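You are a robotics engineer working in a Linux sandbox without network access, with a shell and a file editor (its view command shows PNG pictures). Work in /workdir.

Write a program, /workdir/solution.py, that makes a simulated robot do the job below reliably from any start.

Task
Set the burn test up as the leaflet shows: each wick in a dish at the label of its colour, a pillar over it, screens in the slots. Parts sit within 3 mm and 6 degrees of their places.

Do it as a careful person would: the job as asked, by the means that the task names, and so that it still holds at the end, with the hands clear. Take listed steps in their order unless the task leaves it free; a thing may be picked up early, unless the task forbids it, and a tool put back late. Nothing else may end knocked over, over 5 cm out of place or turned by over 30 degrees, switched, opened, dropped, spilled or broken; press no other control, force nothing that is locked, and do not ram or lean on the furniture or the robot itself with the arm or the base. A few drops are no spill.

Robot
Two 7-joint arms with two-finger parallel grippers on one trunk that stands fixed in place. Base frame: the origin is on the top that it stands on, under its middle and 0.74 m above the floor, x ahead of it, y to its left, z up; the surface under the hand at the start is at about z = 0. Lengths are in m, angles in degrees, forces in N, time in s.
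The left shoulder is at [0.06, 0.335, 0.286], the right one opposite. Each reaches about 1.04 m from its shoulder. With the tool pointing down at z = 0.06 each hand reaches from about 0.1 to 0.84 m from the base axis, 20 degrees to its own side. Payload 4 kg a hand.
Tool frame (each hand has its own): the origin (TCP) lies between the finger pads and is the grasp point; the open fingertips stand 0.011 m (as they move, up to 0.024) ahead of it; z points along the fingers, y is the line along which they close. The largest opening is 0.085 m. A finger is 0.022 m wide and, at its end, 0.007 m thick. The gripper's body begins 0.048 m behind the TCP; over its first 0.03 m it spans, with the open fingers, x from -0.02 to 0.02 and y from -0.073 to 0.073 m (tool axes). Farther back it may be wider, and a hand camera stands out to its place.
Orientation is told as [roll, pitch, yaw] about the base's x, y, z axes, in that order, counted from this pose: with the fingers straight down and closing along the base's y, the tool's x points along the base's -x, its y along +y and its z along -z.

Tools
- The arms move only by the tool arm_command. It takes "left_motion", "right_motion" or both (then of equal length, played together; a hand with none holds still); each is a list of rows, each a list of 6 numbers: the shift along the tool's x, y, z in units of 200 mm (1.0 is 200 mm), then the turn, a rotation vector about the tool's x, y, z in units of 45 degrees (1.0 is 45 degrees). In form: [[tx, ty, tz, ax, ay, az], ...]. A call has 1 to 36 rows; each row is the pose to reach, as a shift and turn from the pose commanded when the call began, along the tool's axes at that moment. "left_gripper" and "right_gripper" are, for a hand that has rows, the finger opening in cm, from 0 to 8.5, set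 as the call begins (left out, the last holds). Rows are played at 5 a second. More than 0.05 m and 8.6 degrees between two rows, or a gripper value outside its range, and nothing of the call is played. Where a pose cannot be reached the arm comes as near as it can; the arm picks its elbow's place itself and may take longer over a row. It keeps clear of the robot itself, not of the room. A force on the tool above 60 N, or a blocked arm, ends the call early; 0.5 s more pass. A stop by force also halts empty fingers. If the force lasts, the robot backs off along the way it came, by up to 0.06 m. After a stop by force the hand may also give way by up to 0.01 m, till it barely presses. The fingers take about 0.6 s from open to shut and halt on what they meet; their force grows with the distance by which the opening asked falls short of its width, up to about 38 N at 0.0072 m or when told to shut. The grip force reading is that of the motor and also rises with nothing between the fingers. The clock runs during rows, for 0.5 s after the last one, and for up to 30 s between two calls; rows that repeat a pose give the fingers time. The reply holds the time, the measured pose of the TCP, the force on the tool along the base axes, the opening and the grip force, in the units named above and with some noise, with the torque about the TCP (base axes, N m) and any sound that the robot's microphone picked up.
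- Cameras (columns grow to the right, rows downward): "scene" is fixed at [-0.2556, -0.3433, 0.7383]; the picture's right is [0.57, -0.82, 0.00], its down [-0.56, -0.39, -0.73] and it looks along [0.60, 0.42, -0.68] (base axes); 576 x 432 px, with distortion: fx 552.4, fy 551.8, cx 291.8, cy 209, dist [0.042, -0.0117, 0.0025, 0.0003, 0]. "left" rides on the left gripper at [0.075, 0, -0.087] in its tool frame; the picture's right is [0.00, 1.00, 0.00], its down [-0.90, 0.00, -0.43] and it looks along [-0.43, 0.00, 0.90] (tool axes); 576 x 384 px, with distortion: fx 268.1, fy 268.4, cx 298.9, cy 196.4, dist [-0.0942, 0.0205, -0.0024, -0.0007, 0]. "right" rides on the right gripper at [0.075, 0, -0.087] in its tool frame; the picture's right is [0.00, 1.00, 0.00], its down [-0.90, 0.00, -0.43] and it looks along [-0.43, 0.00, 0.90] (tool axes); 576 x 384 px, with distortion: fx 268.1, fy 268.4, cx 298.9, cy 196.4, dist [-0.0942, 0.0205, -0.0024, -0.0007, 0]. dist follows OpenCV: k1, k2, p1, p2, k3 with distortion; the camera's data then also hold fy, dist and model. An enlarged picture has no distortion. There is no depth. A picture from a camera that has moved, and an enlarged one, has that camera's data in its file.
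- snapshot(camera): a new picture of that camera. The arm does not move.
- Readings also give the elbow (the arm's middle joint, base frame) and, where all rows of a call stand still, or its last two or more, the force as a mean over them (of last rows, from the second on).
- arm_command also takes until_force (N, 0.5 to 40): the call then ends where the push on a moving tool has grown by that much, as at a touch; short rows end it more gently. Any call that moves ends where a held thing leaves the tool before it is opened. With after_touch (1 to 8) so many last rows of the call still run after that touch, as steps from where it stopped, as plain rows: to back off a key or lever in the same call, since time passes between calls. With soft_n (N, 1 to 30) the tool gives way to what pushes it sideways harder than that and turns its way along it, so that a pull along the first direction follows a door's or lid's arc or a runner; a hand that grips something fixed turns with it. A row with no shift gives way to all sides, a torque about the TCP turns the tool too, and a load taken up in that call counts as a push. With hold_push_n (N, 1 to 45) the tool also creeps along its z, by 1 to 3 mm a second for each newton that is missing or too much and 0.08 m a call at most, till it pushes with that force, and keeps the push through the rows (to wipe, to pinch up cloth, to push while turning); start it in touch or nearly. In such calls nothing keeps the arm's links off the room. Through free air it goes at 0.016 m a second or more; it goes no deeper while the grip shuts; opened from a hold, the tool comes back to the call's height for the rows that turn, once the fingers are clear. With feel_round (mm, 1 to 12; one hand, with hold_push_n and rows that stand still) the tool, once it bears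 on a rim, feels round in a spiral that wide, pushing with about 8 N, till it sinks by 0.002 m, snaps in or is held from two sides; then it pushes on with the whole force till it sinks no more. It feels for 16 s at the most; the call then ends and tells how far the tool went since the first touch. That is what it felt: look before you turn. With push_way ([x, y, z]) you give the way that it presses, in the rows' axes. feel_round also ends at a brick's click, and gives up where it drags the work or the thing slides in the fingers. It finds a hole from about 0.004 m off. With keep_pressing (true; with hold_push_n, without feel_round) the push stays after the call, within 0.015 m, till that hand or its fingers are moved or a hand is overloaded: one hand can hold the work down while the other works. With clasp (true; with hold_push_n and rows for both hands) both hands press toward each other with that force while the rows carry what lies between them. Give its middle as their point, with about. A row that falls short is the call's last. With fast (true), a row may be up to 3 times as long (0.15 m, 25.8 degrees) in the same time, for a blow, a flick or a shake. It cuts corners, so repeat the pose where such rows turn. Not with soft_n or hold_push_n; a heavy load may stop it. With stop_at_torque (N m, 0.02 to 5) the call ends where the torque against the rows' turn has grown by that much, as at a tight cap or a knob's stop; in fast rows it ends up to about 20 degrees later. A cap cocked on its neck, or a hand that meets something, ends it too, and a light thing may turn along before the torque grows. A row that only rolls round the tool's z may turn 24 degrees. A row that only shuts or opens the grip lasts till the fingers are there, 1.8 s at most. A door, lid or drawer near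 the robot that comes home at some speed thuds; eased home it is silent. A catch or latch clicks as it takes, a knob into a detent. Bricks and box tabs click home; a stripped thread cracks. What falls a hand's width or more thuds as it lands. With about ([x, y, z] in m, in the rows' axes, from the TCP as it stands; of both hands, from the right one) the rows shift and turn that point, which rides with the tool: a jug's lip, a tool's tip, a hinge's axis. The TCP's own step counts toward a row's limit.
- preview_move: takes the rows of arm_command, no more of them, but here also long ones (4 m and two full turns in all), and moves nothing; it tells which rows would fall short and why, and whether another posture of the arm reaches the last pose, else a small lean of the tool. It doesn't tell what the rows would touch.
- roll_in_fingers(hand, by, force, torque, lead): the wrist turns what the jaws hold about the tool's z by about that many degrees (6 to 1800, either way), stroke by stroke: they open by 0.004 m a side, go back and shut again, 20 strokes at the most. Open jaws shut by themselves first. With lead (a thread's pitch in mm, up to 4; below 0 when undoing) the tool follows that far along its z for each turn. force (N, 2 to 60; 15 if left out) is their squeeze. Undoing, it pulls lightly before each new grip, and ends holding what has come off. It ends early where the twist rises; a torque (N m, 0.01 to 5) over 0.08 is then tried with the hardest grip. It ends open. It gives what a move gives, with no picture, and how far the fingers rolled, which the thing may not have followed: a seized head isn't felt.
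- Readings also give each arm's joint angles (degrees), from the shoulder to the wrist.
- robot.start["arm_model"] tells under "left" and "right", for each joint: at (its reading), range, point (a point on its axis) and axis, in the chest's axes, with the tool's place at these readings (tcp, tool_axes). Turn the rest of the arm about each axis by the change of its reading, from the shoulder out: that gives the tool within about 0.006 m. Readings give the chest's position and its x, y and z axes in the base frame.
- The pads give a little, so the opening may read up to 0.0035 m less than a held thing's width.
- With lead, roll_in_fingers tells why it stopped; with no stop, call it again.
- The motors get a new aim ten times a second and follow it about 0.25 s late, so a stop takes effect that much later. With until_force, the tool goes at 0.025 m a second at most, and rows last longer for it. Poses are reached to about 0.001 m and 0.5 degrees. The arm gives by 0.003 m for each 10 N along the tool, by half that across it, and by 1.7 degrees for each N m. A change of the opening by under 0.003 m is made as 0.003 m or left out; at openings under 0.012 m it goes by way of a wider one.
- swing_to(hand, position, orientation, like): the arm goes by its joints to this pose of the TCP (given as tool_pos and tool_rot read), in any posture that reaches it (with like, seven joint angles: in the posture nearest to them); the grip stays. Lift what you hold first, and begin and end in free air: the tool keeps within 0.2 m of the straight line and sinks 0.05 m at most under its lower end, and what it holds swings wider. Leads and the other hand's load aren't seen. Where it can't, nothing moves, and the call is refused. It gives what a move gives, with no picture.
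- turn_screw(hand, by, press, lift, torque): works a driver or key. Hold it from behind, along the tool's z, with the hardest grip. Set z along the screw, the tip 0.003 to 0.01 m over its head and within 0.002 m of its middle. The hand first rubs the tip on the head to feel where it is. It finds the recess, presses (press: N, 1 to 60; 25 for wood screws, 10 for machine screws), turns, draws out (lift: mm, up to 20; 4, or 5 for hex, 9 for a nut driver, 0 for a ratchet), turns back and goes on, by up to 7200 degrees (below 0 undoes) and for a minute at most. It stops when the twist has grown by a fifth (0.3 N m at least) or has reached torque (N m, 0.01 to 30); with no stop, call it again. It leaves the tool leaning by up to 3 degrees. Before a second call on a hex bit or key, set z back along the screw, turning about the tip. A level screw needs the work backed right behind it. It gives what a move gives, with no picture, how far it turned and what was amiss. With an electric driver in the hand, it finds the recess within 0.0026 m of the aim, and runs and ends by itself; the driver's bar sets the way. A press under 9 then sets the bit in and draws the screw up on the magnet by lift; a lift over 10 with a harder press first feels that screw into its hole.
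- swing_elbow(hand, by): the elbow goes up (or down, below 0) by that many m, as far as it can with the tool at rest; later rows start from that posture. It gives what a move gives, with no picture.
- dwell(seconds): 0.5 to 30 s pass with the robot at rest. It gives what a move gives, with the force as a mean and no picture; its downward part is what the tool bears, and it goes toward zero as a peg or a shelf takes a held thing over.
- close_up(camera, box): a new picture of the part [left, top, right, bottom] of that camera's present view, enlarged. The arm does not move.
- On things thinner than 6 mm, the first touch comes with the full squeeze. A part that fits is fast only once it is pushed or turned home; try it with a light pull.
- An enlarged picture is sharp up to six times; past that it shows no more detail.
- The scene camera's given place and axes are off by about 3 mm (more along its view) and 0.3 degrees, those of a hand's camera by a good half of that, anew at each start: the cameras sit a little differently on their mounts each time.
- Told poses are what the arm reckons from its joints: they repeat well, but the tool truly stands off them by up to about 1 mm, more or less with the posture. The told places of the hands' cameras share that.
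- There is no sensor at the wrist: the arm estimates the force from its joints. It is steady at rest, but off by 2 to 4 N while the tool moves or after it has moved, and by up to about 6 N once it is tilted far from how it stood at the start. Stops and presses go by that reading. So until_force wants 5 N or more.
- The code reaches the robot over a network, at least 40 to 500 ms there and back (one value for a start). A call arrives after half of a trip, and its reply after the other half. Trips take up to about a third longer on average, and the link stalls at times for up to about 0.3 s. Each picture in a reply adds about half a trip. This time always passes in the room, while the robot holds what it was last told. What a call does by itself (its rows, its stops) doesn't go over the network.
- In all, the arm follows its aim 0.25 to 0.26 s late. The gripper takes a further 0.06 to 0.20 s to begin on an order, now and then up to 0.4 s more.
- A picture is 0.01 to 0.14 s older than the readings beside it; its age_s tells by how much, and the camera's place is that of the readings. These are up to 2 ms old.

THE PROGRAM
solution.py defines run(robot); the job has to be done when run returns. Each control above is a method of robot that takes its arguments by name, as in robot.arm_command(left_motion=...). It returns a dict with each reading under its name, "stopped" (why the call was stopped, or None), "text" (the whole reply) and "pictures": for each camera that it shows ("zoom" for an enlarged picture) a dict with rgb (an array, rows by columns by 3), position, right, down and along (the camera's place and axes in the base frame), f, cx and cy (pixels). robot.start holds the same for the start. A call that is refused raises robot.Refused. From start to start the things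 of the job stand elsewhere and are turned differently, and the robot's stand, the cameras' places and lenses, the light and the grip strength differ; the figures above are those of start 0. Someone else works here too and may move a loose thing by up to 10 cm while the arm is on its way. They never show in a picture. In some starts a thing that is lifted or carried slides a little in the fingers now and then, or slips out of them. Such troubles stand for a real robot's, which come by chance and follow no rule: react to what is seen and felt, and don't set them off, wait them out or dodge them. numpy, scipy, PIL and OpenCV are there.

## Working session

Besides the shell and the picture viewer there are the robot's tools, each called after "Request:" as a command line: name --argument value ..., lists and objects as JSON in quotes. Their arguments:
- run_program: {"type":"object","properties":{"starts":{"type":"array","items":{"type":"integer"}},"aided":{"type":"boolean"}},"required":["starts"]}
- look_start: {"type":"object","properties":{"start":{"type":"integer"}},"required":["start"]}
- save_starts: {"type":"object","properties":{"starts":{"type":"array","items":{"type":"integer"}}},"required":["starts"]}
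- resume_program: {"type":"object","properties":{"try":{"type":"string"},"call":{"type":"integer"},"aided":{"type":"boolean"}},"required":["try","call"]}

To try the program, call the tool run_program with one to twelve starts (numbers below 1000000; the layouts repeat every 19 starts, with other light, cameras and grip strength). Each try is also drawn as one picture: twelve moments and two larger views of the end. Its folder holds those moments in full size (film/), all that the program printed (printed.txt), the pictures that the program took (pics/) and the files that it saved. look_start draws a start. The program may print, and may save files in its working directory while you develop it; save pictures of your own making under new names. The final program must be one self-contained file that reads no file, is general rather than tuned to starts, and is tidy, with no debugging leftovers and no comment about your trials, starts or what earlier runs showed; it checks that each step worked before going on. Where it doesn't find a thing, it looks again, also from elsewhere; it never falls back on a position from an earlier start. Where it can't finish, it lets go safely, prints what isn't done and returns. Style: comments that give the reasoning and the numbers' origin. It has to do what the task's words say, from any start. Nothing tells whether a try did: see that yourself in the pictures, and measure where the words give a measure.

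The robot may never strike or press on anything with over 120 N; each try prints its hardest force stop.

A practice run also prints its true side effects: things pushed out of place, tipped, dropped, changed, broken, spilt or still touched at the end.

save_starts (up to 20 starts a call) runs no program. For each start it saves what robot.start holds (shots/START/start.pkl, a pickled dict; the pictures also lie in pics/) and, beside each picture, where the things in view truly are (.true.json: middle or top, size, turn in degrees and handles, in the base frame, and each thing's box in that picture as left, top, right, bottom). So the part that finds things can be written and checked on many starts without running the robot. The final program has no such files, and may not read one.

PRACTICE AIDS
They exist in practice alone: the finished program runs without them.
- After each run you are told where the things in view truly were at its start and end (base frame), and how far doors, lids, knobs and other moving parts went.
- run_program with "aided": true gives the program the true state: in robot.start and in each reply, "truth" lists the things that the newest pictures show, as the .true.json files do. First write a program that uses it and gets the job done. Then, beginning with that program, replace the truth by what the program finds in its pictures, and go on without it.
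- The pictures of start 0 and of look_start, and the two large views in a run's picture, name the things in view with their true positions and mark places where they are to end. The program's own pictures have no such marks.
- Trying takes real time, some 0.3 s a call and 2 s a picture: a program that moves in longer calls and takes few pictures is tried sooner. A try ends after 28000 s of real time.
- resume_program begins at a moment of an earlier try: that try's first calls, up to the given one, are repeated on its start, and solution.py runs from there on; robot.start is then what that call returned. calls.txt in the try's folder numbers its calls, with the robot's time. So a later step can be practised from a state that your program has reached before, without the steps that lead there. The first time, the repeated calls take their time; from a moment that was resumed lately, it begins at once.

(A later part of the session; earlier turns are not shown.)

```bash
cd /workdir; cat src/c_find.py src/d_room.py
```

```text
# ---------------------------------------------------------------------------------------------
# Finding the things in the survey pictures
# ---------------------------------------------------------------------------------------------
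# Plans of the table: cell [row, column] lies at x = PLAN_X + row * CELL, y = PLAN_Y + column * CELL.
CELL, PLAN_X, PLAN_Y, PLAN_SHAPE = 2 * MM, -0.02, -0.46, (350, 640)
# The evidence from which a part counts as seen: between what real parts get and what cloth, wood
# grain or print get. A close picture of a free part shows more; fingers or its seat hide some of it.
SEEN, SEEN_FREE, SEEN_PARTLY = {"dish": 0.41, "wick": 0.45, "pillar": 0.57, "screen": 0.48}, 0.48, 0.4


def cell_point(row, column, z):
    return np.stack(np.broadcast_arrays(PLAN_X + row * CELL, PLAN_Y + column * CELL, z), -1)


def cell_of(points):
    index = np.rint((points[..., :2] - [PLAN_X, PLAN_Y]) / CELL).astype(int)
    return np.clip(index[..., 0], 0, PLAN_SHAPE[0] - 1), np.clip(index[..., 1], 0, PLAN_SHAPE[1] - 1)


def balanced(view):
    """Log colours with the table at zero: it is grey and fills most of a survey picture."""
    greyish = np.abs(view.log - view.log.mean(axis=2, keepdims=True)).max(axis=2) < 0.22
    return view.log - np.median(view.log[greyish & (view.clear > 0)], axis=0)


def plan_of(views, cues, z):
    """The mean of one cue picture per view on the plane at height z. What really lies at that
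    height falls on the same cells from all views; the rest is smeared out."""
    total, count = 0, 0
    for view, cue in zip(views, cues):
        lens = np.array([[view.f, 0, view.centre[0]], [0, view.f, view.centre[1]], [0, 0, 1]])
        cells = np.array([[0, CELL, PLAN_X], [CELL, 0, PLAN_Y], [0, 0, z], [0, 0, 1]])
        seen = view.clear.astype(np.float32)[..., None]
        both = cv2.warpPerspective(np.dstack([cue, np.ones_like(seen)]).astype(np.float32) * seen,
                                   lens @ inverse(view.camera)[:3] @ cells, PLAN_SHAPE[::-1],
                                   flags=cv2.INTER_LINEAR | cv2.WARP_INVERSE_MAP)
        total, count = total + both[..., :-1], count + both[..., -1:]
    return np.squeeze(total / np.maximum(count, 2))


def blobs(plan, z, radius, most):
    """The middles of the most marked patches of about that radius in a plan."""
    size = radius / CELL
    marked = cv2.GaussianBlur(plan, (0, 0), 0.5 * size) - cv2.GaussianBlur(plan, (0, 0), 1.2 * size)
    rows, columns = np.nonzero((marked == ndimage.maximum_filter(marked, int(1.5 * size))) & (marked > 0.05))
    best = np.argsort(-marked[rows, columns])[:most]
    return cell_point(rows[best], columns[best], z)


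def bars(plan, z, half, most, headings, apart=0.03):
    """The poses (x along the bar) at which a rectangle covers the most marked cells of a plan."""
    reach = int(np.hypot(*half) / CELL) + 1
    offsets = np.stack(np.mgrid[-reach:reach + 1, -reach:reach + 1], -1) * CELL
    cover = []
    for heading in headings:
        inside = np.clip((half - np.abs(offsets @ about("z", heading)[:2, :2])) / CELL + 0.5, 0, 1).prod(axis=2)
        cover.append(cv2.filter2D(plan.astype(np.float32), -1, inside / inside.sum(), borderType=cv2.BORDER_CONSTANT))
    best, heading = np.max(cover, axis=0), np.take(headings, np.argmax(cover, axis=0))
    rows, columns = np.nonzero((best == ndimage.maximum_filter(best, int(2 * apart / CELL))) & (best > 0.4))
    order = np.argsort(-best[rows, columns])[:most]
    return [pose_of(cell_point(row, column, z), about("z", heading[row, column]))
            for row, column in zip(rows[order], columns[order])]


def thin(cue, level):
    """0 to 1 where a cue stands out by level in a line of under 11 pixels."""
    ridge = cv2.morphologyEx(cue.astype(np.float32), cv2.MORPH_TOPHAT, np.ones((11, 11), np.uint8))
    return cv2.dilate(np.clip(ridge / level - 0.4, 0, 1), np.ones((3, 3), np.uint8))


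def streaks(volume, heights, axes, length, most):
    """Middle and direction of the best marked straight runs of that length in a stack of plans."""
    seeds = np.argwhere(volume > 0.5)
    seeds = seeds[::len(seeds) // 5000 + 1]
    runs = np.linspace(-0.5, 0.5, 13)[:, None, None] * length * axes[:, [2, 0, 1]] / [heights[1] - heights[0], CELL, CELL]
    reach = int(np.abs(runs).max()) + 2
    padded = np.pad(volume, reach)
    strides = np.array(padded.strides) // padded.itemsize
    marks = sum(padded.ravel()[((seeds + reach) @ strides)[:, None] + steps] for steps in np.rint(runs).astype(int) @ strides)
    middles, best = cell_point(seeds[:, 1], seeds[:, 2], heights[seeds[:, 0]]), marks.max(axis=1) / len(runs)
    for _ in range(most):
        if best.max(initial=0) > 0.4:
            seed = np.argmax(best)
            best[gap_between(middles, middles[seed]) < 15 * MM] = 0
            yield middles[seed], axes[np.argmax(marks[seed])]


def views_of(points, views):
    """The views that show these points; those of one hand if it has three, as the arms differ by 1 mm."""
    showing = [view for view in views if view.shows(view.project(points)[0]).all()]
    own = max(([view for view in showing if view.hand == hand] for hand in HANDS), key=len)
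    return own if len(own) >= 3 else showing


def find_slab(views):
    """The slab's pose and the colours of its labels from -x to +x, or None."""
    colours = [balanced(view) for view in views]
    plans = plan_of(views, [np.clip(c @ np.array(list(HUES.values())).T - 0.3, 0, 0.4) / 0.4 for c in colours], SLAB_TOP)
    spots = {colour: blobs(plans[..., i].copy(), SLAB_TOP, 15 * MM, 8) for i, colour in enumerate(HUES)}
    best, best_score = None, 0.45
    for labels in itertools.permutations(HUES):
        for first, middle, last in itertools.product(*(spots[colour] for colour in labels)):
            # A blob may lie anywhere along its 60 mm label.
            if abs(gap_between(first, last) - 0.2) > 0.05 or gap_between((first + last) / 2, middle) > 0.04:
                continue
            along = unit(last - first)
            turn = np.column_stack([along, np.cross(UP, along), UP])
            pose = pose_of((first + middle + last) / 3 - turn @ [0, LABEL_Y, SLAB_TOP], turn)
            pose, edges = fit(slab_outline(labels), pose, views_of(middle, views), (12, 4, 0, 0, 0, 2), pose[:3, 3], turn)
            if score_of(edges) > best_score:
                best, best_score = (pose, labels), score_of(edges)
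    return best


def posed(kind, middle, axis, colour=""):
    return Part(kind, pose_of(middle - axis * HEIGHT[kind] / 2, least_turn(UP, axis)), colour)


def guesses(kind, views, room):
    """Rough poses in which parts of a kind may lie, each with the spread of its error."""
    colours = [balanced(view) for view in views]
    whites = [np.clip(c.min(axis=2) / 0.5, 0, 1) for c in colours]
    headings = about("z", np.arange(0, 360, 30))[:, :, 0]
    if kind == "dish":
        for spot in blobs(plan_of(views, whites, 24 * MM), 18 * MM, HALF[kind], 10):
            for axis in (UP, *unit(UP + 0.3 * headings[::2])):
                yield posed(kind, spot, axis), (4, 4, 4, 7, 7, 0)
    elif kind == "pillar":
        yellows = [np.clip((c @ YELLOW - 0.25) / 0.35, 0, 1) for c in colours]
        # The top of a standing pillar may be burnt out to white.
        tops = plan_of(views, [np.maximum(y, np.clip(c[..., 1] / 0.5 - 0.5, 0, 1)) for y, c in zip(yellows, colours)], 57 * MM)
        for spot in blobs(tops, 31 * MM, HALF[kind], 24):
            yield posed(kind, spot, UP), (5, 5, 5, 2, 2, 0)
        for spot in blobs(plan_of(views, yellows, 26 * MM), 22 * MM, HALF[kind], 24):
            for axis in headings[:6]:
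                yield posed(kind, spot, axis), (6, 6, 4, 3, 3, 10)
    elif kind == "wick":
        heights = np.arange(2, 92, 4) * MM
        cues = [np.dstack([thin(c @ hue, 0.2) for hue in STEM_HUES.values()]) for c in colours]
        volume = np.stack([plan_of(views, cues, z) for z in heights]) * room.bare()[..., None]
        tabs = blobs(plan_of(views, whites, 7 * MM), 40 * MM, HALF[kind], 30)
        # 600 directions, spread evenly over a half sphere by the golden angle, lie 6 degrees apart.
        rise, turn = (np.arange(600) + 0.5) / 600, np.arange(600) * 2.39996
        axes = np.column_stack([np.sqrt(1 - rise ** 2) * np.cos(turn), np.sqrt(1 - rise ** 2) * np.sin(turn), rise])
        for i, colour in enumerate(HUES):
            for middle, axis in streaks(volume[..., i], heights, axes, 54 * MM, 16):
                for sign in (1, -1):
                    yield posed(kind, middle - sign * axis * 3 * MM, sign * axis, colour), (5, 5, 5, 6, 6, 6)
            for spot in tabs:
                yield posed(kind, spot, UP, colour), (3, 3, 4, 1, 1, 0)
            # A wick that lies on its tab's rim and its tip has its middle 6 mm over the ground.
            for level in np.searchsorted(heights, 5 * MM + np.array([0, BOARD_TOP, SLAB_TOP])):
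                for bar in bars(volume[level, ..., i], heights[level], np.array([28, 1]) * MM, 6, range(0, 180, 6)):
                    for sign in (1, -1):
                        axis = unit(sign * bar[:3, 0] - LYING_WICK_SLOPE * UP)
                        yield posed(kind, bar[:3, 3] - 3 * MM * axis, axis, colour), (6, 6, 2, 2, 2, 3)
    else:
        top = BOARD_TOP + HEIGHT[kind]
        plan = plan_of(views, [thin(c.min(axis=2), 0.25) for c in colours], top)
        for bar in bars(plan, top, np.array([HALF[kind], MM]), 8, range(0, 180, 3), 20 * MM):
            yield Part(kind, shifted(bar, -UP * HEIGHT[kind])), (4, 4, 2, 2, 2, 2)


def evidence(part, edges):
    """The share of a part's outline that the pictures back; of a wick, stem and tab each."""
    if part.kind != "wick":
        return score_of(edges)
    support = edges.support()
    return np.sqrt(np.prod([support[chosen].sum() / max(chosen.sum(), 8) for chosen in (edges.tinted, ~edges.tinted)]))


def stem_contrast(part, views):
    """By how much each hue stands out along a wick's stem, against the ground 4 mm to either side."""
    stem, contrasts = place(part.pose, np.linspace(12, 64, 20)[:, None] * MM * UP), [np.zeros(3)]
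    for view in views:
        side = unit(np.cross(stem - view.camera[:3, 3], part.pose[:3, 2]))
        pixels = view.project(stem + np.array([-4, 0, 4])[:, None, None] * MM * side)[0]
        left, middle, right = view.read(view.log, pixels) @ np.array(list(HUES.values())).T
        contrasts.append((middle - np.maximum(left, right))[view.shows(pixels).all(axis=0)])
    return dict(zip(HUES, np.median(np.vstack(contrasts), axis=0)))


def right_way_round(pillar, view):
    """The pillar, turned end for end if its end that faces the camera calls for that. Across the
    funnel's rim the brightness jumps by a tenth or more; on the plain top it runs on evenly."""
    eye = place(inverse(pillar.pose), view.camera[:3, 3])
    on_top = eye[2] > HEIGHT["pillar"] / 2
    end = HEIGHT["pillar"] * on_top
    pixels = view.project(place(pillar.pose, np.stack([ring(r * MM, end, 24)[:, :3] for r in (6.5, 9.5, 12.5)])))[0]
    if abs(unit(eye - end * UP)[2]) < 0.4 or not view.shows(pixels).all():
        return pillar
    funnel = np.median(np.abs(np.diff(view.read(view.log, pixels).mean(axis=2), 2, axis=0))) > 0.055
    return posed("pillar", pillar.middle, -pillar.pose[:3, 2]) if funnel == on_top else pillar


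def refit(part, views, spread, axes=np.eye(3), pivot=None):
    """The part as these views show it, and the evidence for it."""
    pose, edges = fit(outline_of(part), part.pose, views, spread, part.middle if pivot is None else pivot, axes)
    return Part(part.kind, pose, part.colour), evidence(part, edges)


def find_parts(kind, views, room):
    """The parts of a kind that two or more views show, the surest first."""
    found = []
    for guess, spread in guesses(kind, views, room):
        showing = views_of(place(guess.pose, np.outer([0, HEIGHT[kind]], UP)), views)
        if len(showing) < 2 or not room.in_front(guess.middle):
            continue
        part, score = refit(guess, showing, spread)
        if score > 0.55 * SEEN[kind]:
            # A second search from there gets out of near misses, and tries a pillar end for end.
            again = [part, posed(kind, part.middle, -part.pose[:3, 2])] if kind == "pillar" else [part]
            found += [(part, score)] + [refit(other, showing, spread) for other in again]
    kept = []
    for part, score in sorted(found, key=lambda entry: -entry[1]):
        if score > SEEN[kind] and all(gap_between(part.middle, other.middle) > 20 * MM for other in kept):
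            if kind != "wick" or stem_contrast(part, views)[part.colour] > 0.05:
                kept.append(part)
    return kept


def in_fingers(part, view):
    """A held part as the view shows it, and the evidence. It can only have slid or turned in the
    plane of the pads. A slide goes downward; it is rare, so it has to fit clearly better."""
    axes, pads = view.tool[:3, :3], place(view.tool, PAD_HALF * UP)
    down = unit(axes[:, 1] * axes[2, 1] - UP)
    stayed, *slid = [refit(Part(part.kind, shifted(part.pose, slide * down), part.colour), [view],
                           (2, 0.4, 1.5, 0.5, 4, 0.5), axes, pads) for slide in np.arange(0, 20, 2.5) * MM]
    best = max(slid, key=lambda entry: entry[1])
    return best if best[1] > stayed[1] + 0.04 else stayed


# ---------------------------------------------------------------------------------------------
# What the arms have to keep off
# ---------------------------------------------------------------------------------------------
BOARD_HALF, RACK_HALF, RACK_TOP = np.array([120, 80]) * MM, np.array([47, 11]) * MM, 27 * MM
WOOD = np.array([0.24, 0.19])  # log R/G and log G/B of the boards, against the table
# The leaflet is a wedge whose face leans back by 0.53 of its height. A wall may be right behind it.
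LEAFLET_HALF, LEAFLET_TOP, LEAFLET_DEPTH, LEAFLET_LEAN = 0.21, 0.265, 0.19, 0.53
FAR_LIMIT, RIGHT_LIMIT = 0.6, -0.43  # the survey shows no more of the table than this
LINK_R = 50 * MM


def chain(points, radius, pitch):
    """Spheres [x, y, z, radius] along the lines that join the points."""
    runs = [np.linspace(a, b, int(gap_between(a, b) / pitch) + 2) for a, b in itertools.pairwise(np.array(points))]
    return np.pad(np.vstack(runs), ((0, 0), (0, 1)), constant_values=radius)


# The robot's middle post (foot, bracket, pole), as the hand cameras show it.
POST = np.vstack([chain([(0, 0, 0), (0, 0, 0.04)], 0.055, 0.02), chain([(-0.1, 0, 0.097), (0.06, 0, 0.097)], 0.035, 0.02),
                  chain([(0, 0, 0.11), (-0.155, 0, 0.75)], 0.025, 0.025)])


def hull(kind):
    """Points all over a part, closer to one another than a finger is wide."""
    half, top = HALF[kind], HEIGHT[kind]
    if kind == "screen":
        return np.vstack([line((-half, 0, z), (half, 0, z), 16) for z in np.linspace(0, top, 8)])[:, :3]
    if kind == "wick":
        return np.vstack([ring(half, 0, 12)[:, :3], np.linspace(0, top, 15)[:, None] * UP])
    return np.vstack([ring(half, z, 24) for z in np.linspace(0, top, 4)])[:, :3]


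HULLS = {kind: hull(kind) for kind in HALF}


def spheres_of(part):
    return np.pad(place(part.pose, HULLS[part.kind]), ((0, 0), (0, 1)), constant_values=STEM_R)


def footprint(pose, half):
    """The cells of the plan under a rectangle."""
    cells = place(inverse(pose), cell_point(*np.indices(PLAN_SHAPE), 0))
    return np.all(np.abs(cells[..., :2]) < half, axis=-1)


def grown(mask, distance):
    """A mask widened by a distance; a negative one narrows it."""
    if distance < 0:
        return ~grown(~mask, -distance)
    return cv2.distanceTransform((~mask).astype(np.uint8), cv2.DIST_L2, 5) * CELL <= distance


class Room:
    """The heights of boards, slab and cloths over the table, the leaflet and the walls."""

    def __init__(self, views, slab):
        colours = [balanced(view) for view in views]
        plan = plan_of(views, colours, 0)
        # The leaflet's foot is a long straight step from grey to white; its frame has y toward the robot.
        white = np.clip(plan.mean(axis=2) / 0.25, 0, 1)
        step = np.clip(np.roll(white, -3, axis=0) - np.roll(white, 3, axis=0), 0, 0.6) / 0.6
        feet = bars(step, 0, np.array([LEAFLET_HALF, CELL]), 1, range(60, 121))
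        self.leaflet = feet[0] if feet else pose_of((FAR_LIMIT, 0, 0), about("z", 90))
        wood = gap_between(-np.diff(plan_of(views, colours, BOARD_TOP), axis=2), WOOD) < 0.13
        self.boards = np.zeros(PLAN_SHAPE, bool)
        for board in bars(wood, 0, BOARD_HALF, 2, range(0, 180, 3), 0.14):
            self.boards |= footprint(board, BOARD_HALF + CELL)
        # Cloth is what else is coloured and, unlike any part, over 70 mm wide; its corners go with it.
        coloured = (np.ptp(plan, axis=2) > 0.2) & ~self.boards & ~footprint(slab, SLAB_HALF + 10 * MM)
        for distance in np.array([-4, 4 + 12, -12]) * MM:  # drops the stems of wicks, then closes gaps
            coloured = grown(coloured, distance)
        self.cloth = coloured & grown(grown(coloured, -35 * MM), 90 * MM)
        self.racks = np.zeros(PLAN_SHAPE, bool)
        self.furnish(slab, [])

    def furnish(self, slab, loose):
        """Updates the heights with the slab's place and with what the loose parts tell."""
        for part in loose:
            if part.kind == "pillar":
                self.cloth &= ~footprint(pose_of(part.middle), 45 * MM)
            if part.kind == "screen" and tilt_of(part.pose) < 6:
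                self.racks |= footprint(part.pose, RACK_HALF)
        # One picture tells no heights of cloth: it is taken for a heap up to 0.13 m high.
        heap = np.minimum(ndimage.distance_transform_edt(self.cloth) * CELL * 1.2, 0.13)
        self.heights = np.max([heap, self.boards * BOARD_TOP, self.racks * RACK_TOP,
                               footprint(slab, SLAB_HALF + CELL) * SLAB_TOP], axis=0)

    def clearance(self, points):
        """How far points are from all of that; below zero they are inside."""
        along, ahead, height = np.moveaxis(place(inverse(self.leaflet), points), -1, 0)
        return np.min([height - self.heights[cell_of(points)], ahead + LEAFLET_DEPTH, points[..., 1] - RIGHT_LIMIT,
                       np.max([(ahead + LEAFLET_LEAN * height) / np.hypot(1, LEAFLET_LEAN),
                               np.abs(along) - LEAFLET_HALF, height - LEAFLET_TOP], axis=0)], axis=0)

    def in_front(self, points):
        """Whether points are off the leaflet, which has pictures of parts."""
        along, ahead, _ = np.moveaxis(place(inverse(self.leaflet), points), -1, 0)
        return (ahead > 0) | (np.abs(along) > LEAFLET_HALF)

    def bare(self):
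        """The cells without print or folds of cloth, whose lines look like stems."""
        return self.in_front(cell_point(*np.indices(PLAN_SHAPE), 0)) & ~grown(self.cloth, -8 * MM)

    def rested(self, part):
        """The part set square on the ground, if it is as near to that as the survey's error."""
        pose = part.pose
        if tilt_of(pose) < 3 and part.kind != "screen":
            pose = posed(part.kind, part.middle, UP).pose
        points = place(pose, HULLS[part.kind])
        under = self.heights[cell_of(points)]
        gap = np.min(points[:, 2] - under) - STEM_R * (part.kind == "wick" and tilt_of(pose) > 3) / 2
        flat = np.ptp(under) == 0
        return Part(part.kind, shifted(pose, -gap * UP) if flat and abs(gap) < 4 * MM else pose, part.colour)
```

```bash
cd /workdir; cat src/e_arm.py src/f_plan.py
```

```text
# ---------------------------------------------------------------------------------------------
# An arm: a model of its joints, and the calls that move it
# ---------------------------------------------------------------------------------------------
# Joint angles within which rows are followed without the elbow swinging out: well inside the
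# stated ranges, and 12 degrees or more from the straight wrist.
JOINT_LOW, JOINT_HIGH = np.array([-165, -115, -120, 22, -140, 10, -142]), np.array([165, 115, 120, 143, 140, 110, 142])
SWIVELS = (0, 15, -15, 30, -30, 45, -45, 60, -60)
PARKS = {"left": (0.33, 0.52, 0.36), "right": (0.36, -0.30, 0.36)}  # where one hand waits while the other works
OPEN = 85 * MM
WIDE_BOX = [110, 0, 488, 252]  # all of a hand camera's view that lies ahead of the fingers


class Trouble(Exception):
    """A step did not work. The job looks at the table again and goes on from what it finds."""


def split(start, goals, step, turn):
    """Poses from start through the goals, at most that step and turn apart."""
    poses = []
    for a, b in itertools.pairwise([start, *goals]):
        twist = np.append(b[:3, 3] - a[:3, 3], Rotation.from_matrix(b[:3, :3] @ a[:3, :3].T).as_rotvec())
        count = int(max(np.linalg.norm(twist[:3]) / step, turn_between(a, b) / turn)) + 1
        poses += [twisted(a, twist * (i + 1) / count, a[:3, 3]) for i in range(count)]
    return poses


def upright_tool(position, heading=0):
    """The fingers straight down, and the camera on the side of that heading."""
    return pose_of(position, about("z", heading + 180) @ TOOL_DOWN)


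class Arm:
    def __init__(self, robot, hand):
        self.robot, self.hand = robot, hand
        start, model = robot.start, robot.start["arm_model"][hand]
        chest = pose_of(start["chest position"], np.transpose(start["chest axes"]))
        self.model_at, self.model_points = np.array(model["at"]), place(chest, np.array(model["point"]))
        self.model_axes = unit(np.array(model["axis"]) @ chest[:3, :3].T)
        self.model_tool = chest @ pose_of(model["tcp"], Rotation.from_matrix(np.transpose(model["tool_axes"])).as_matrix())
        self.read(start)
        self.aim, self.park = self.tool, upright_tool(PARKS[hand])
        self.lens = start["pictures"][hand]
        self.eye, self.mount = inverse(self.tool) @ camera_of(self.lens), np.eye(4)

    def read(self, reply):
        turn = Rotation.from_euler("xyz", reply[f"{self.hand}_tool_rot"], degrees=True).as_matrix()
        self.tool = pose_of(reply[f"{self.hand}_tool_pos"], turn @ TOOL_DOWN)
        self.joints, self.gap = np.array(reply[f"{self.hand}_joint angles"]), reply[f"{self.hand}_finger_gap"]

    # The model
    def forward(self, joints):
        """The tool's pose, and a point and the direction of each joint's axis."""
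        moved, points, axes = np.eye(4), [], []
        for point, axis, angle in zip(self.model_points, self.model_axes, np.radians(joints - self.model_at)):
            points.append(place(moved, point))
            axes.append(moved[:3, :3] @ axis)
            turn = cv2.Rodrigues(axis * angle)[0]
            moved = moved @ pose_of(point - turn @ point, turn)
        return moved @ self.model_tool, np.array(points), np.array(axes)

    def toward(self, joints, pose):
        """The joints after a short way to a pose. Like the robot, it moves them least."""
        for _ in range(2):
            tool, points, axes = self.forward(joints)
            slopes = np.hstack([np.cross(axes, tool[:3, 3] - points), axes])
            miss = np.append(pose[:3, 3] - tool[:3, 3], cv2.Rodrigues(pose[:3, :3] @ tool[:3, :3].T)[0])
            joints = joints + np.degrees(slopes @ np.linalg.solve(slopes.T @ slopes + 1e-6 * np.eye(6), miss))
        return joints

    def posture(self, pose):
        """The joints for a pose, or None. The elbow stands over the line from shoulder to wrist,
        or is swung about it by as little as brings all joints into their ranges."""
        shoulder, elbow, wrist = self.model_points[[1, 3, 5]]
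        upper, fore = gap_between(shoulder, elbow), gap_between(elbow, wrist)
        reach = pose[:3, 3] - gap_between(wrist, self.model_tool[:3, 3]) * pose[:3, 2] - shoulder
        bend = np.arccos(np.clip((reach @ reach - upper ** 2 - fore ** 2) / (2 * upper * fore), -1, 1))
        pitch = np.arctan2(np.hypot(*reach[:2]), reach[2]) - np.arctan2(fore * np.sin(bend), upper + fore * np.cos(bend))
        swung = Rotation.from_rotvec(np.outer(SWIVELS, unit(reach)), degrees=True)
        upper_arm = swung * Rotation.from_euler("ZY", [np.arctan2(reach[1], reach[0]), pitch])
        hand = (upper_arm * Rotation.from_euler("y", bend)).inv() * Rotation.from_matrix(pose[:3, :3] * [-1, -1, 1])
        # Of the two ways to turn the shoulder, take the one with the upper arm less rolled.
        first = upper_arm.as_euler("ZYZ", degrees=True)
        first = np.where(np.abs(first[:, 2:]) > 90, first * [1, -1, 1] + [180, 0, 180], first)
        angles = np.column_stack([first, np.full(len(first), np.degrees(bend)), hand.as_euler("ZYZ", degrees=True)])
        # The two arms are mirror images, so their rolling joints count opposite ways.
        side = -self.model_axes[0, 2]
        for joints in (angles * [-side, 1, side, 1, side, 1, side] + 180) % 360 - 180:
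            if self.allows(joints, 5):
                return self.toward(joints, pose)
        return None

    @staticmethod
    def allows(joints, margin=0):
        return np.all((joints > JOINT_LOW + margin) & (joints < JOINT_HIGH - margin))

    def links(self, joints):
        """Spheres over the upper arm, the forearm and the wrist."""
        return chain(self.forward(joints)[1][[1, 3, 5, 6]], LINK_R, 0.04)

    def column(self):
        return chain([self.model_points[0] * [1, 1, 0], self.model_points[1]], LINK_R + 5 * MM, 0.03)

    def parked_spheres(self):
        """What the other arm has to keep off; 80 mm holds the hand and its camera."""
        hand = chain(place(self.park, np.array([(0, 0, -0.03), (0.03, 0, -0.14)])), 0.08, 0.04)
        return np.vstack([self.column(), self.links(self.posture(self.park)), hand])

    @property
    def parked(self):
        return gap_between(self.tool[:3, 3], self.park[:3, 3]) < 0.01

    # The robot
    def follow(self, goals, step=0.035, turn=7.0, **options):
        """Moves the tool through poses in straight lines. Returns why it was stopped, or None."""
        poses, stopped = split(self.aim, goals, step, turn), None
        while poses and not stopped:
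            batch, poses = poses[:36], poses[36:]
            rows = [np.append(way[:3, 3] / 0.2, Rotation.from_matrix(way[:3, :3]).as_rotvec(degrees=True) / 45).tolist()
                    for way in inverse(self.aim) @ batch]
            reply = self.robot.arm_command(**{f"{self.hand}_motion": rows}, **options)
            self.read(reply)
            # Rows count from the pose last commanded, unless the arm did not get there.
            stopped, self.aim = reply["stopped"], batch[-1]
            if not stopped and (gap_between(self.tool[:3, 3], self.aim[:3, 3]) > 8 * MM or turn_between(self.tool, self.aim) > 4):
                stopped = "it fell short"
            if stopped:
                self.aim = self.tool
        return stopped

    def move(self, goals, **options):
        stopped = self.follow(goals, **options)
        if stopped:
            raise Trouble(f"the {self.hand} arm was stopped: {stopped}")

    def grip(self, opening):
        """Sets the fingers. They need up to 0.4 s to begin and 0.6 s to move; rows last 0.2 s."""
        self.follow([self.aim] * 4, **{f"{self.hand}_gripper": 100 * opening})

    def swing(self, pose, like):
        turn = Rotation.from_matrix(pose[:3, :3] @ TOOL_DOWN).as_euler("xyz", degrees=True)
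        reply = self.robot.swing_to(hand=self.hand, position=pose[:3, 3].tolist(), orientation=turn.tolist(), like=like.tolist())
        self.read(reply)
        self.aim = self.tool if reply["stopped"] else pose
        if reply["stopped"]:
            raise Trouble(f"the {self.hand} arm was stopped: {reply['stopped']}")

    def look(self, points=None):
        """An enlarged picture that holds these points, or the wide one."""
        box = WIDE_BOX
        if points is not None:
            local = place(inverse(self.tool @ self.eye), points)
            pixels = self.lens["f"] * local[:, :2] / np.maximum(local[:, 2:], 0.02) + [self.lens["cx"], self.lens["cy"]]
            size = np.array(self.lens["rgb"].shape[1::-1])
            # Enlarging by over six adds nothing.
            half = size / 2 * np.clip(np.max((np.ptp(pixels, axis=0) + 16) / size), 1 / 6, 0.8)
            middle = np.clip((pixels.min(axis=0) + pixels.max(axis=0)) / 2, half, size - half)
            box = np.rint([*(middle - half), *(middle + half)]).astype(int).tolist()
        picture = self.robot.close_up(camera=self.hand, box=box)["pictures"]["zoom"]
        return View(picture, self.hand, camera_of(picture) @ inverse(self.eye), self.gap, self.mount)


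# ---------------------------------------------------------------------------------------------
# Planning how a part gets to its place
# ---------------------------------------------------------------------------------------------
@dataclass
class Grip:
    """Openings: to go round the part, to hold it, and the part's width. lowest is the height of the
    pads' lowest corner over the part's foot, for a standing and for a lying part."""
    wide: float
    shut: float
    width: float
    lowest: tuple


# 7 mm to each side leaves room for errors; 4 mm under the width squeezes with about 20 N. The pads
# stay 1.5 mm over the slab with a dish and 6 mm over the dish with a pillar. A wick or a screen is
# held by its top 25 to 30 mm; a lying wick nearer to its tab, where the stem is clear of the ground.
GRIPS = {"dish": Grip(68 * MM, 50 * MM, 54 * MM, (10.5 * MM, 10.5 * MM)),
         "wick": Grip(18 * MM, 0, 2.7 * MM, (44 * MM, 23 * MM)),
         "pillar": Grip(52 * MM, 34 * MM, 38 * MM, (26 * MM, 19 * MM)),
         "screen": Grip(18 * MM, 0, 3 * MM, (65 * MM, 65 * MM))}
HOVER = 50 * MM  # this far back along the tool, the camera has the part in the middle of its picture
SWING_HEIGHTS = (0.16, 0.22, 0.28, 0.34)  # the lowest clears all parts, the highest the leaflet too
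# The height of what a part's foot has to pass on its way in: the slab, the dish's rim, the wick's tip.
ENTRY = {"dish": SLAB_TOP, "wick": SEATED["dish"] + HEIGHT["dish"], "pillar": SEATED["wick"] + HEIGHT["wick"]}
FLOOR = 1 * MM  # kept under the fingertips
# Kept round each box of the hand (pads, finger backs, knuckles, links, twice; the body) and the arm.
BOX_MARGINS, LINK_MARGIN = np.array([0.5, 0.5, 2, 3] * 2 + [6] * len(BODY_BOXES)) * MM, 12 * MM
BOX_GRID = np.array(list(itertools.product((0, 0.5, 1), repeat=3)))
TIPS = [0, 1, 4, 5]


def lies(pose):
    return tilt_of(pose) > 55


def backed(tool, distance=HOVER):
    return shifted(tool, -distance * tool[:3, 2])


def raised(tool, height):
    return shifted(tool, UP * max(height - tool[2, 3], 0))


def spun(pose, kind):
    """The poses that look the same, as the part is round or, a screen, alike on both sides.
    Those of a round part begin with one that has its y level."""
    first = np.degrees(np.arctan2(pose[2, 1], pose[2, 0]))
    spins = (0, 180) if kind == "screen" else first + np.arange(0, 360, 15)
    return [pose @ pose_of(turn=about("z", spin)) for spin in spins]


def corner_first(target, depth, inset=4 * MM, lean=12):
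    """A screen that leans in its plane, with its corner on the camera's side that deep in the slot
    and that far from where it ends up. At 12 degrees the other corner is 17 mm higher."""
    corner = np.array([-HALF["screen"], 0, 0])
    return target @ pose_of(corner + [inset, 0, SLAB_TOP - SEATED["screen"] - depth], about("y", -lean)) @ pose_of(-corner)


def poised(kind, target):
    """A part 5 mm over the first thing that it has to pass on its way to the target."""
    if kind == "screen":
        return corner_first(target, -5 * MM)
    return shifted(target, (ENTRY[kind] + 5 * MM - SEATED[kind]) * UP)


def hand_boxes(shut, wide):
    return np.concatenate([finger_boxes(shut, wide), BODY_BOXES])


def box_points(boxes):
    return boxes[:, :1] + BOX_GRID * np.diff(boxes, axis=1)


def box_distances(boxes, points):
    outside = np.maximum(np.maximum(boxes[:, :1] - points, points - boxes[:, 1:]), 0)
    return np.linalg.norm(outside, axis=2)


def grasp_of(room, kind, pose, lean):
    """The tool's pose in the part's frame, or None. The fingers close along the part's y; the tool
    leans by lean about that line, and the part's axis runs through the end of the pads."""
    grip = GRIPS[kind]
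    tip, turn = tip_of(grip.width), TOOL_DOWN @ about("y", -lean)
    # Leaning by over 60 degrees, or with one finger above the other, the hand would be in the table.
    rise = pose[2, :3] * [1, 0, 1]
    if angle_between(pose[:3, :3] @ turn[:, 2], -UP) > 60 or np.linalg.norm(rise) < 0.9:
        return None
    lowest = grip.lowest[int(lies(pose))]
    square_end = lowest + PAD_HALF * (abs(turn[2, 0]) + abs(turn[2, 2]))
    grasp = pose_of(square_end * UP - (tip - PAD_HALF) * turn[:, 2], turn)
    # Where the ground is in the way, the tool rises in the plane of the pads.
    pads = box_points(finger_boxes(grip.shut, grip.wide)[TIPS])
    grasp = shifted(grasp, rise / (rise @ rise) * max(FLOOR - room.clearance(place(pose @ grasp, pads)).min(), 0))
    # A grip on under 6 mm of the part's length would be a hinge, and fingertips that don't reach
    # 2.5 mm past a round stem's axis squeeze it out.
    axis = place(inverse(grasp), np.arange(0, HEIGHT[kind], 0.5 * MM)[:, None] * UP)
    held = axis[(np.abs(axis[:, 0]) < PAD_HALF) & (axis[:, 2] < tip) & (axis[:, 2] > tip - 38 * MM)]
    return grasp if len(held) * 0.5 * MM >= 6 * MM and held[:, 2].min() < tip - 2.5 * MM else None


def lean_cost(lean):
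    return (lean / 60) ** 2 + abs(lean) / 120


@dataclass
class Plan:
    """source and target are the part's poses, spun so that the same grasp fits both."""
    arm: Arm
    part: Part
    goal: Part
    lean: float
    source: np.ndarray
    target: np.ndarray
    grasp: np.ndarray
    cost: float
    carry: list = None


class Space:
    """The room with all that stands in it, as one arm has to mind it."""

    def __init__(self, room, arm, other, parts):
        self.room, self.arm = room, arm
        self.things = np.vstack([POST, other.parked_spheres(), *map(spheres_of, parts)])
        self.near_hand = np.vstack([self.things, arm.column()])

    def spare(self, tool, joints, boxes):
        """The least clearance of hand and arm beyond their margins."""
        to_room = self.room.clearance(place(tool, box_points(boxes))).min(axis=1) - BOX_MARGINS
        # Fingertips are meant to come close to the ground.
        to_room[TIPS] = np.where(to_room[TIPS] > 0, 1, to_room[TIPS])
        local = place(inverse(tool), self.near_hand[:, :3])
        near = gap_between(local, -0.08 * UP) < 0.16 + self.near_hand[:, 3]
        to_things = (box_distances(boxes, local[near]) - self.near_hand[near, 3]).min(axis=1, initial=1) - BOX_MARGINS
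        links = self.arm.links(joints)[:, :3]
        to_links = min(self.room.clearance(links).min(), (cdist(links, self.things[:, :3]) - self.things[:, 3]).min())
        return min(to_room.min(), to_things.min(), to_links - LINK_R - LINK_MARGIN)

    def load_spare(self, kind, pose):
        points = place(pose, HULLS[kind])
        return min(self.room.clearance(points).min(), (cdist(points, self.near_hand[:, :3]) - self.near_hand[:, 3]).min())

    def cost(self, tool, boxes):
        """How awkward a pose is: a tight fit weighs most, then joints near their ends, then lean."""
        joints = self.arm.posture(tool)
        spare = -1 if joints is None else self.spare(tool, joints, boxes)
        if spare < 0:
            return np.inf
        strain = np.sum(((2 * joints - JOINT_LOW - JOINT_HIGH) / (JOINT_HIGH - JOINT_LOW)) ** 6)
        return (4 * max(1 - spare / (12 * MM), 0) ** 2 + strain + (abs(joints[2]) + 0.2 * abs(joints[6])) / 180
                + lean_cost(angle_between(tool[:3, 2], -UP)))

    def trace(self, joints, goals, boxes):
        """The joints after rows through these poses, or None if there is no free way to their end."""
        if joints is None:
            return None
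        for pose in split(self.arm.forward(joints)[0], goals, 0.015, 8):
            joints = self.arm.toward(joints, pose)
            if not self.arm.allows(joints) or self.spare(pose, joints, boxes) < 0:
                return None
        return joints

    def carry(self, plan, height):
        """Poses that lift the part to that height and take it, level, over its target, or None.
        They follow an even turn of all joints, which keeps them inside their ranges."""
        def levelled(tool):
            return shifted(tool, UP * (height - place(tool @ inverse(plan.grasp), HULLS[plan.part.kind])[:, 2].min()))

        ends = [self.arm.posture(levelled(pose @ plan.grasp)) for pose in (plan.source, plan.target)]
        if any(joints is None for joints in ends):
            return None
        count = int(np.abs(ends[1] - ends[0]).max() / 4) + 2
        poses = [levelled(self.arm.forward(joints)[0]) for joints in np.linspace(*ends, count)]
        # 16 mm allows for a part that has slid down or turned a little in the fingers.
        way = split(poses[0] @ inverse(plan.grasp), poses @ inverse(plan.grasp), 10 * MM, 6)
        free = all(self.load_spare(plan.part.kind, pose) > 16 * MM for pose in reversed(way))
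        return poses if free else None

    def route(self, goal):
        """How the open hand gets to a pose: it rises to start, swings to end with the joints like,
        and comes down. Returns these three for the lowest way that is free, or None."""
        arm, boxes, shares = self.arm, hand_boxes(OPEN, OPEN), np.linspace(0, 1, 21)[1:]
        for first, second in sorted(itertools.product(SWING_HEIGHTS, repeat=2), key=sum):
            start, end = raised(arm.aim, first), raised(goal, second)
            like, risen = arm.posture(end), arm.joints
            if like is None or self.trace(like, [goal], boxes) is None:
                continue
            for pose in split(arm.tool, [start], 0.03, 10):
                risen = arm.toward(risen, pose)
            # A swing turns all joints evenly, but only roughly so: midway it gets 15 mm more room.
            if all(self.spare(arm.forward(joints)[0], joints, boxes) > 60 * MM * share * (1 - share)
                   for share, joints in zip(shares, risen + shares[:, None] * (like - risen))):
                return start, end, like
        return None

    def rehearse(self, plan):
        """Whether the whole move is free; it takes the lowest way, as what slips then falls least."""
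        kind, pick, put = plan.part.kind, plan.source @ plan.grasp, plan.target @ plan.grasp
        boxes, opened = hand_boxes(GRIPS[kind].shut, GRIPS[kind].wide), hand_boxes(GRIPS[kind].wide, OPEN)
        first = self.arm.posture(raised(backed(pick), SWING_HEIGHTS[0]))
        holding = self.trace(self.trace(first, [backed(pick)], opened), [pick], boxes)
        for height in np.array([45, 60, 80, 105, 130, 160, 200]) * MM if holding is not None else []:
            plan.carry = self.carry(plan, height)
            if plan.carry:
                left = self.trace(holding, [*plan.carry, poised(kind, plan.target) @ plan.grasp, put, backed(put)], boxes)
                if self.trace(left, [raised(backed(put), SWING_HEIGHTS[0])], opened) is not None:
                    return self.route(backed(pick)) is not None
        return False


def best_plan(spaces, parts, goals):
    """The least awkward way to take one of the parts to a goal of its colour, or None.
    spaces(part) gives each arm's Space without that part."""
    def least_cost(option):
        part, lean = option
        return lean_cost(abs(lean) - tilt_of(part.pose)) + min(lean_cost(abs(lean) - tilt_of(goal.pose)) for goal in goals)

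    def cheapest(options):
        return sorted(options, key=lambda option: option[0])[:3]

    best, best_cost = None, np.inf
    for part, lean in sorted(itertools.product(parts, range(-170, 181, 10)), key=least_cost):
        # Joints and clearances always add 0.3 or more to what the lean costs.
        if least_cost((part, lean)) + 0.3 >= best_cost:
            break
        # Leaning the other way, the shut fingers would hide a thin part's foot from the camera.
        if lean < 0 and part.kind in ("wick", "screen") and not lies(goals[0].pose):
            continue
        boxes = hand_boxes(GRIPS[part.kind].shut, GRIPS[part.kind].wide)
        for space in spaces(part):
            grasps = [(source, grasp_of(space.room, part.kind, source, lean)) for source in spun(part.pose, part.kind)]
            picks = cheapest((space.cost(source @ grasp, boxes), source, grasp) for source, grasp in grasps if grasp is not None)
            if not picks or picks[0][0] + 0.3 >= best_cost:
                continue
            puts = cheapest((space.cost(target @ picks[0][2], boxes), goal, target)
                            for goal in goals if goal.colour == part.colour for target in spun(goal.pose, goal.kind))
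            for (pick_cost, source, grasp), (put_cost, goal, target) in itertools.product(picks, puts):
                plan = Plan(space.arm, part, goal, lean, source, target, grasp, pick_cost + put_cost)
                if plan.cost < best_cost and space.rehearse(plan):
                    best, best_cost = plan, plan.cost
    return best


def stations(space, part):
    """Poses in which the part could be put by, upright or lying, where there is most free ground."""
    heights = space.room.heights
    cells = cell_point(*np.indices(PLAN_SHAPE), heights)
    taken = (heights > BOARD_TOP) | (space.room.clearance(cells + 5 * MM * UP) < 0)
    taken[cell_of(space.near_hand[space.near_hand[:, 2] < 0.15])] = True
    flat = ~grown(heights != ndimage.maximum_filter(heights, 3), 50 * MM)
    # Both arms reach well to between 0.25 and 0.5 m from the robot's middle.
    handy = flat & (cells[..., 0] > 0.15) & (np.abs(np.linalg.norm(cells[..., :2], axis=-1) - 0.38) < 0.13)
    free = ndimage.distance_transform_edt(~taken) * CELL * handy
    for _ in range(5):
        spot = cells[np.unravel_index(np.argmax(free), PLAN_SHAPE)]
        if free.max() < 50 * MM:
            return
        free[gap_between(cells, spot) < 0.12] = 0
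        slope = LYING_WICK_SLOPE if part.kind == "wick" else 0
        axes = [UP, *unit(about("z", np.arange(0, 360, 45))[:, :, 0] - slope * UP)]
        poses = [pose_of(spot, least_turn(UP, axis)) for axis in axes]
        yield [Part(part.kind, shifted(pose, UP * (spot[2] - place(pose, HULLS[part.kind])[:, 2].min())), part.colour)
               for pose in poses]


def roundabout_plan(spaces, part, goals):
    """A first move to a station from which the part can go to a goal, at once or else by way of a
    second station; or None."""
    if not best_plan(spaces, [part], [part]):
        return None  # it can't even be lifted
    around = spaces(part)
    spots = list(stations(around[0], part))
    for _ in range(2):
        handy = []
        for choices in spots:
            onward = [best_plan(lambda _: around, [station], goals) for station in choices if station not in goals]
            for second in sorted(filter(None, onward), key=lambda plan: plan.cost):
                first = best_plan(spaces, [part], [second.part])
                if first:
                    return first
                handy.append(second.part)
        if not handy:
            break
        goals = handy
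    return None


def next_plan(spaces, parts, goals):
    """A lying part needs more room at its place, so it goes before its neighbours if it can."""
    for lying in (True, False):
        group = [part for part in parts if lies(part.pose) == lying]
        detours = (roundabout_plan(spaces, part, goals) for part in group)
        plan = best_plan(spaces, group, goals) or next(filter(None, detours), None)
        if plan:
            return plan
    return None
```

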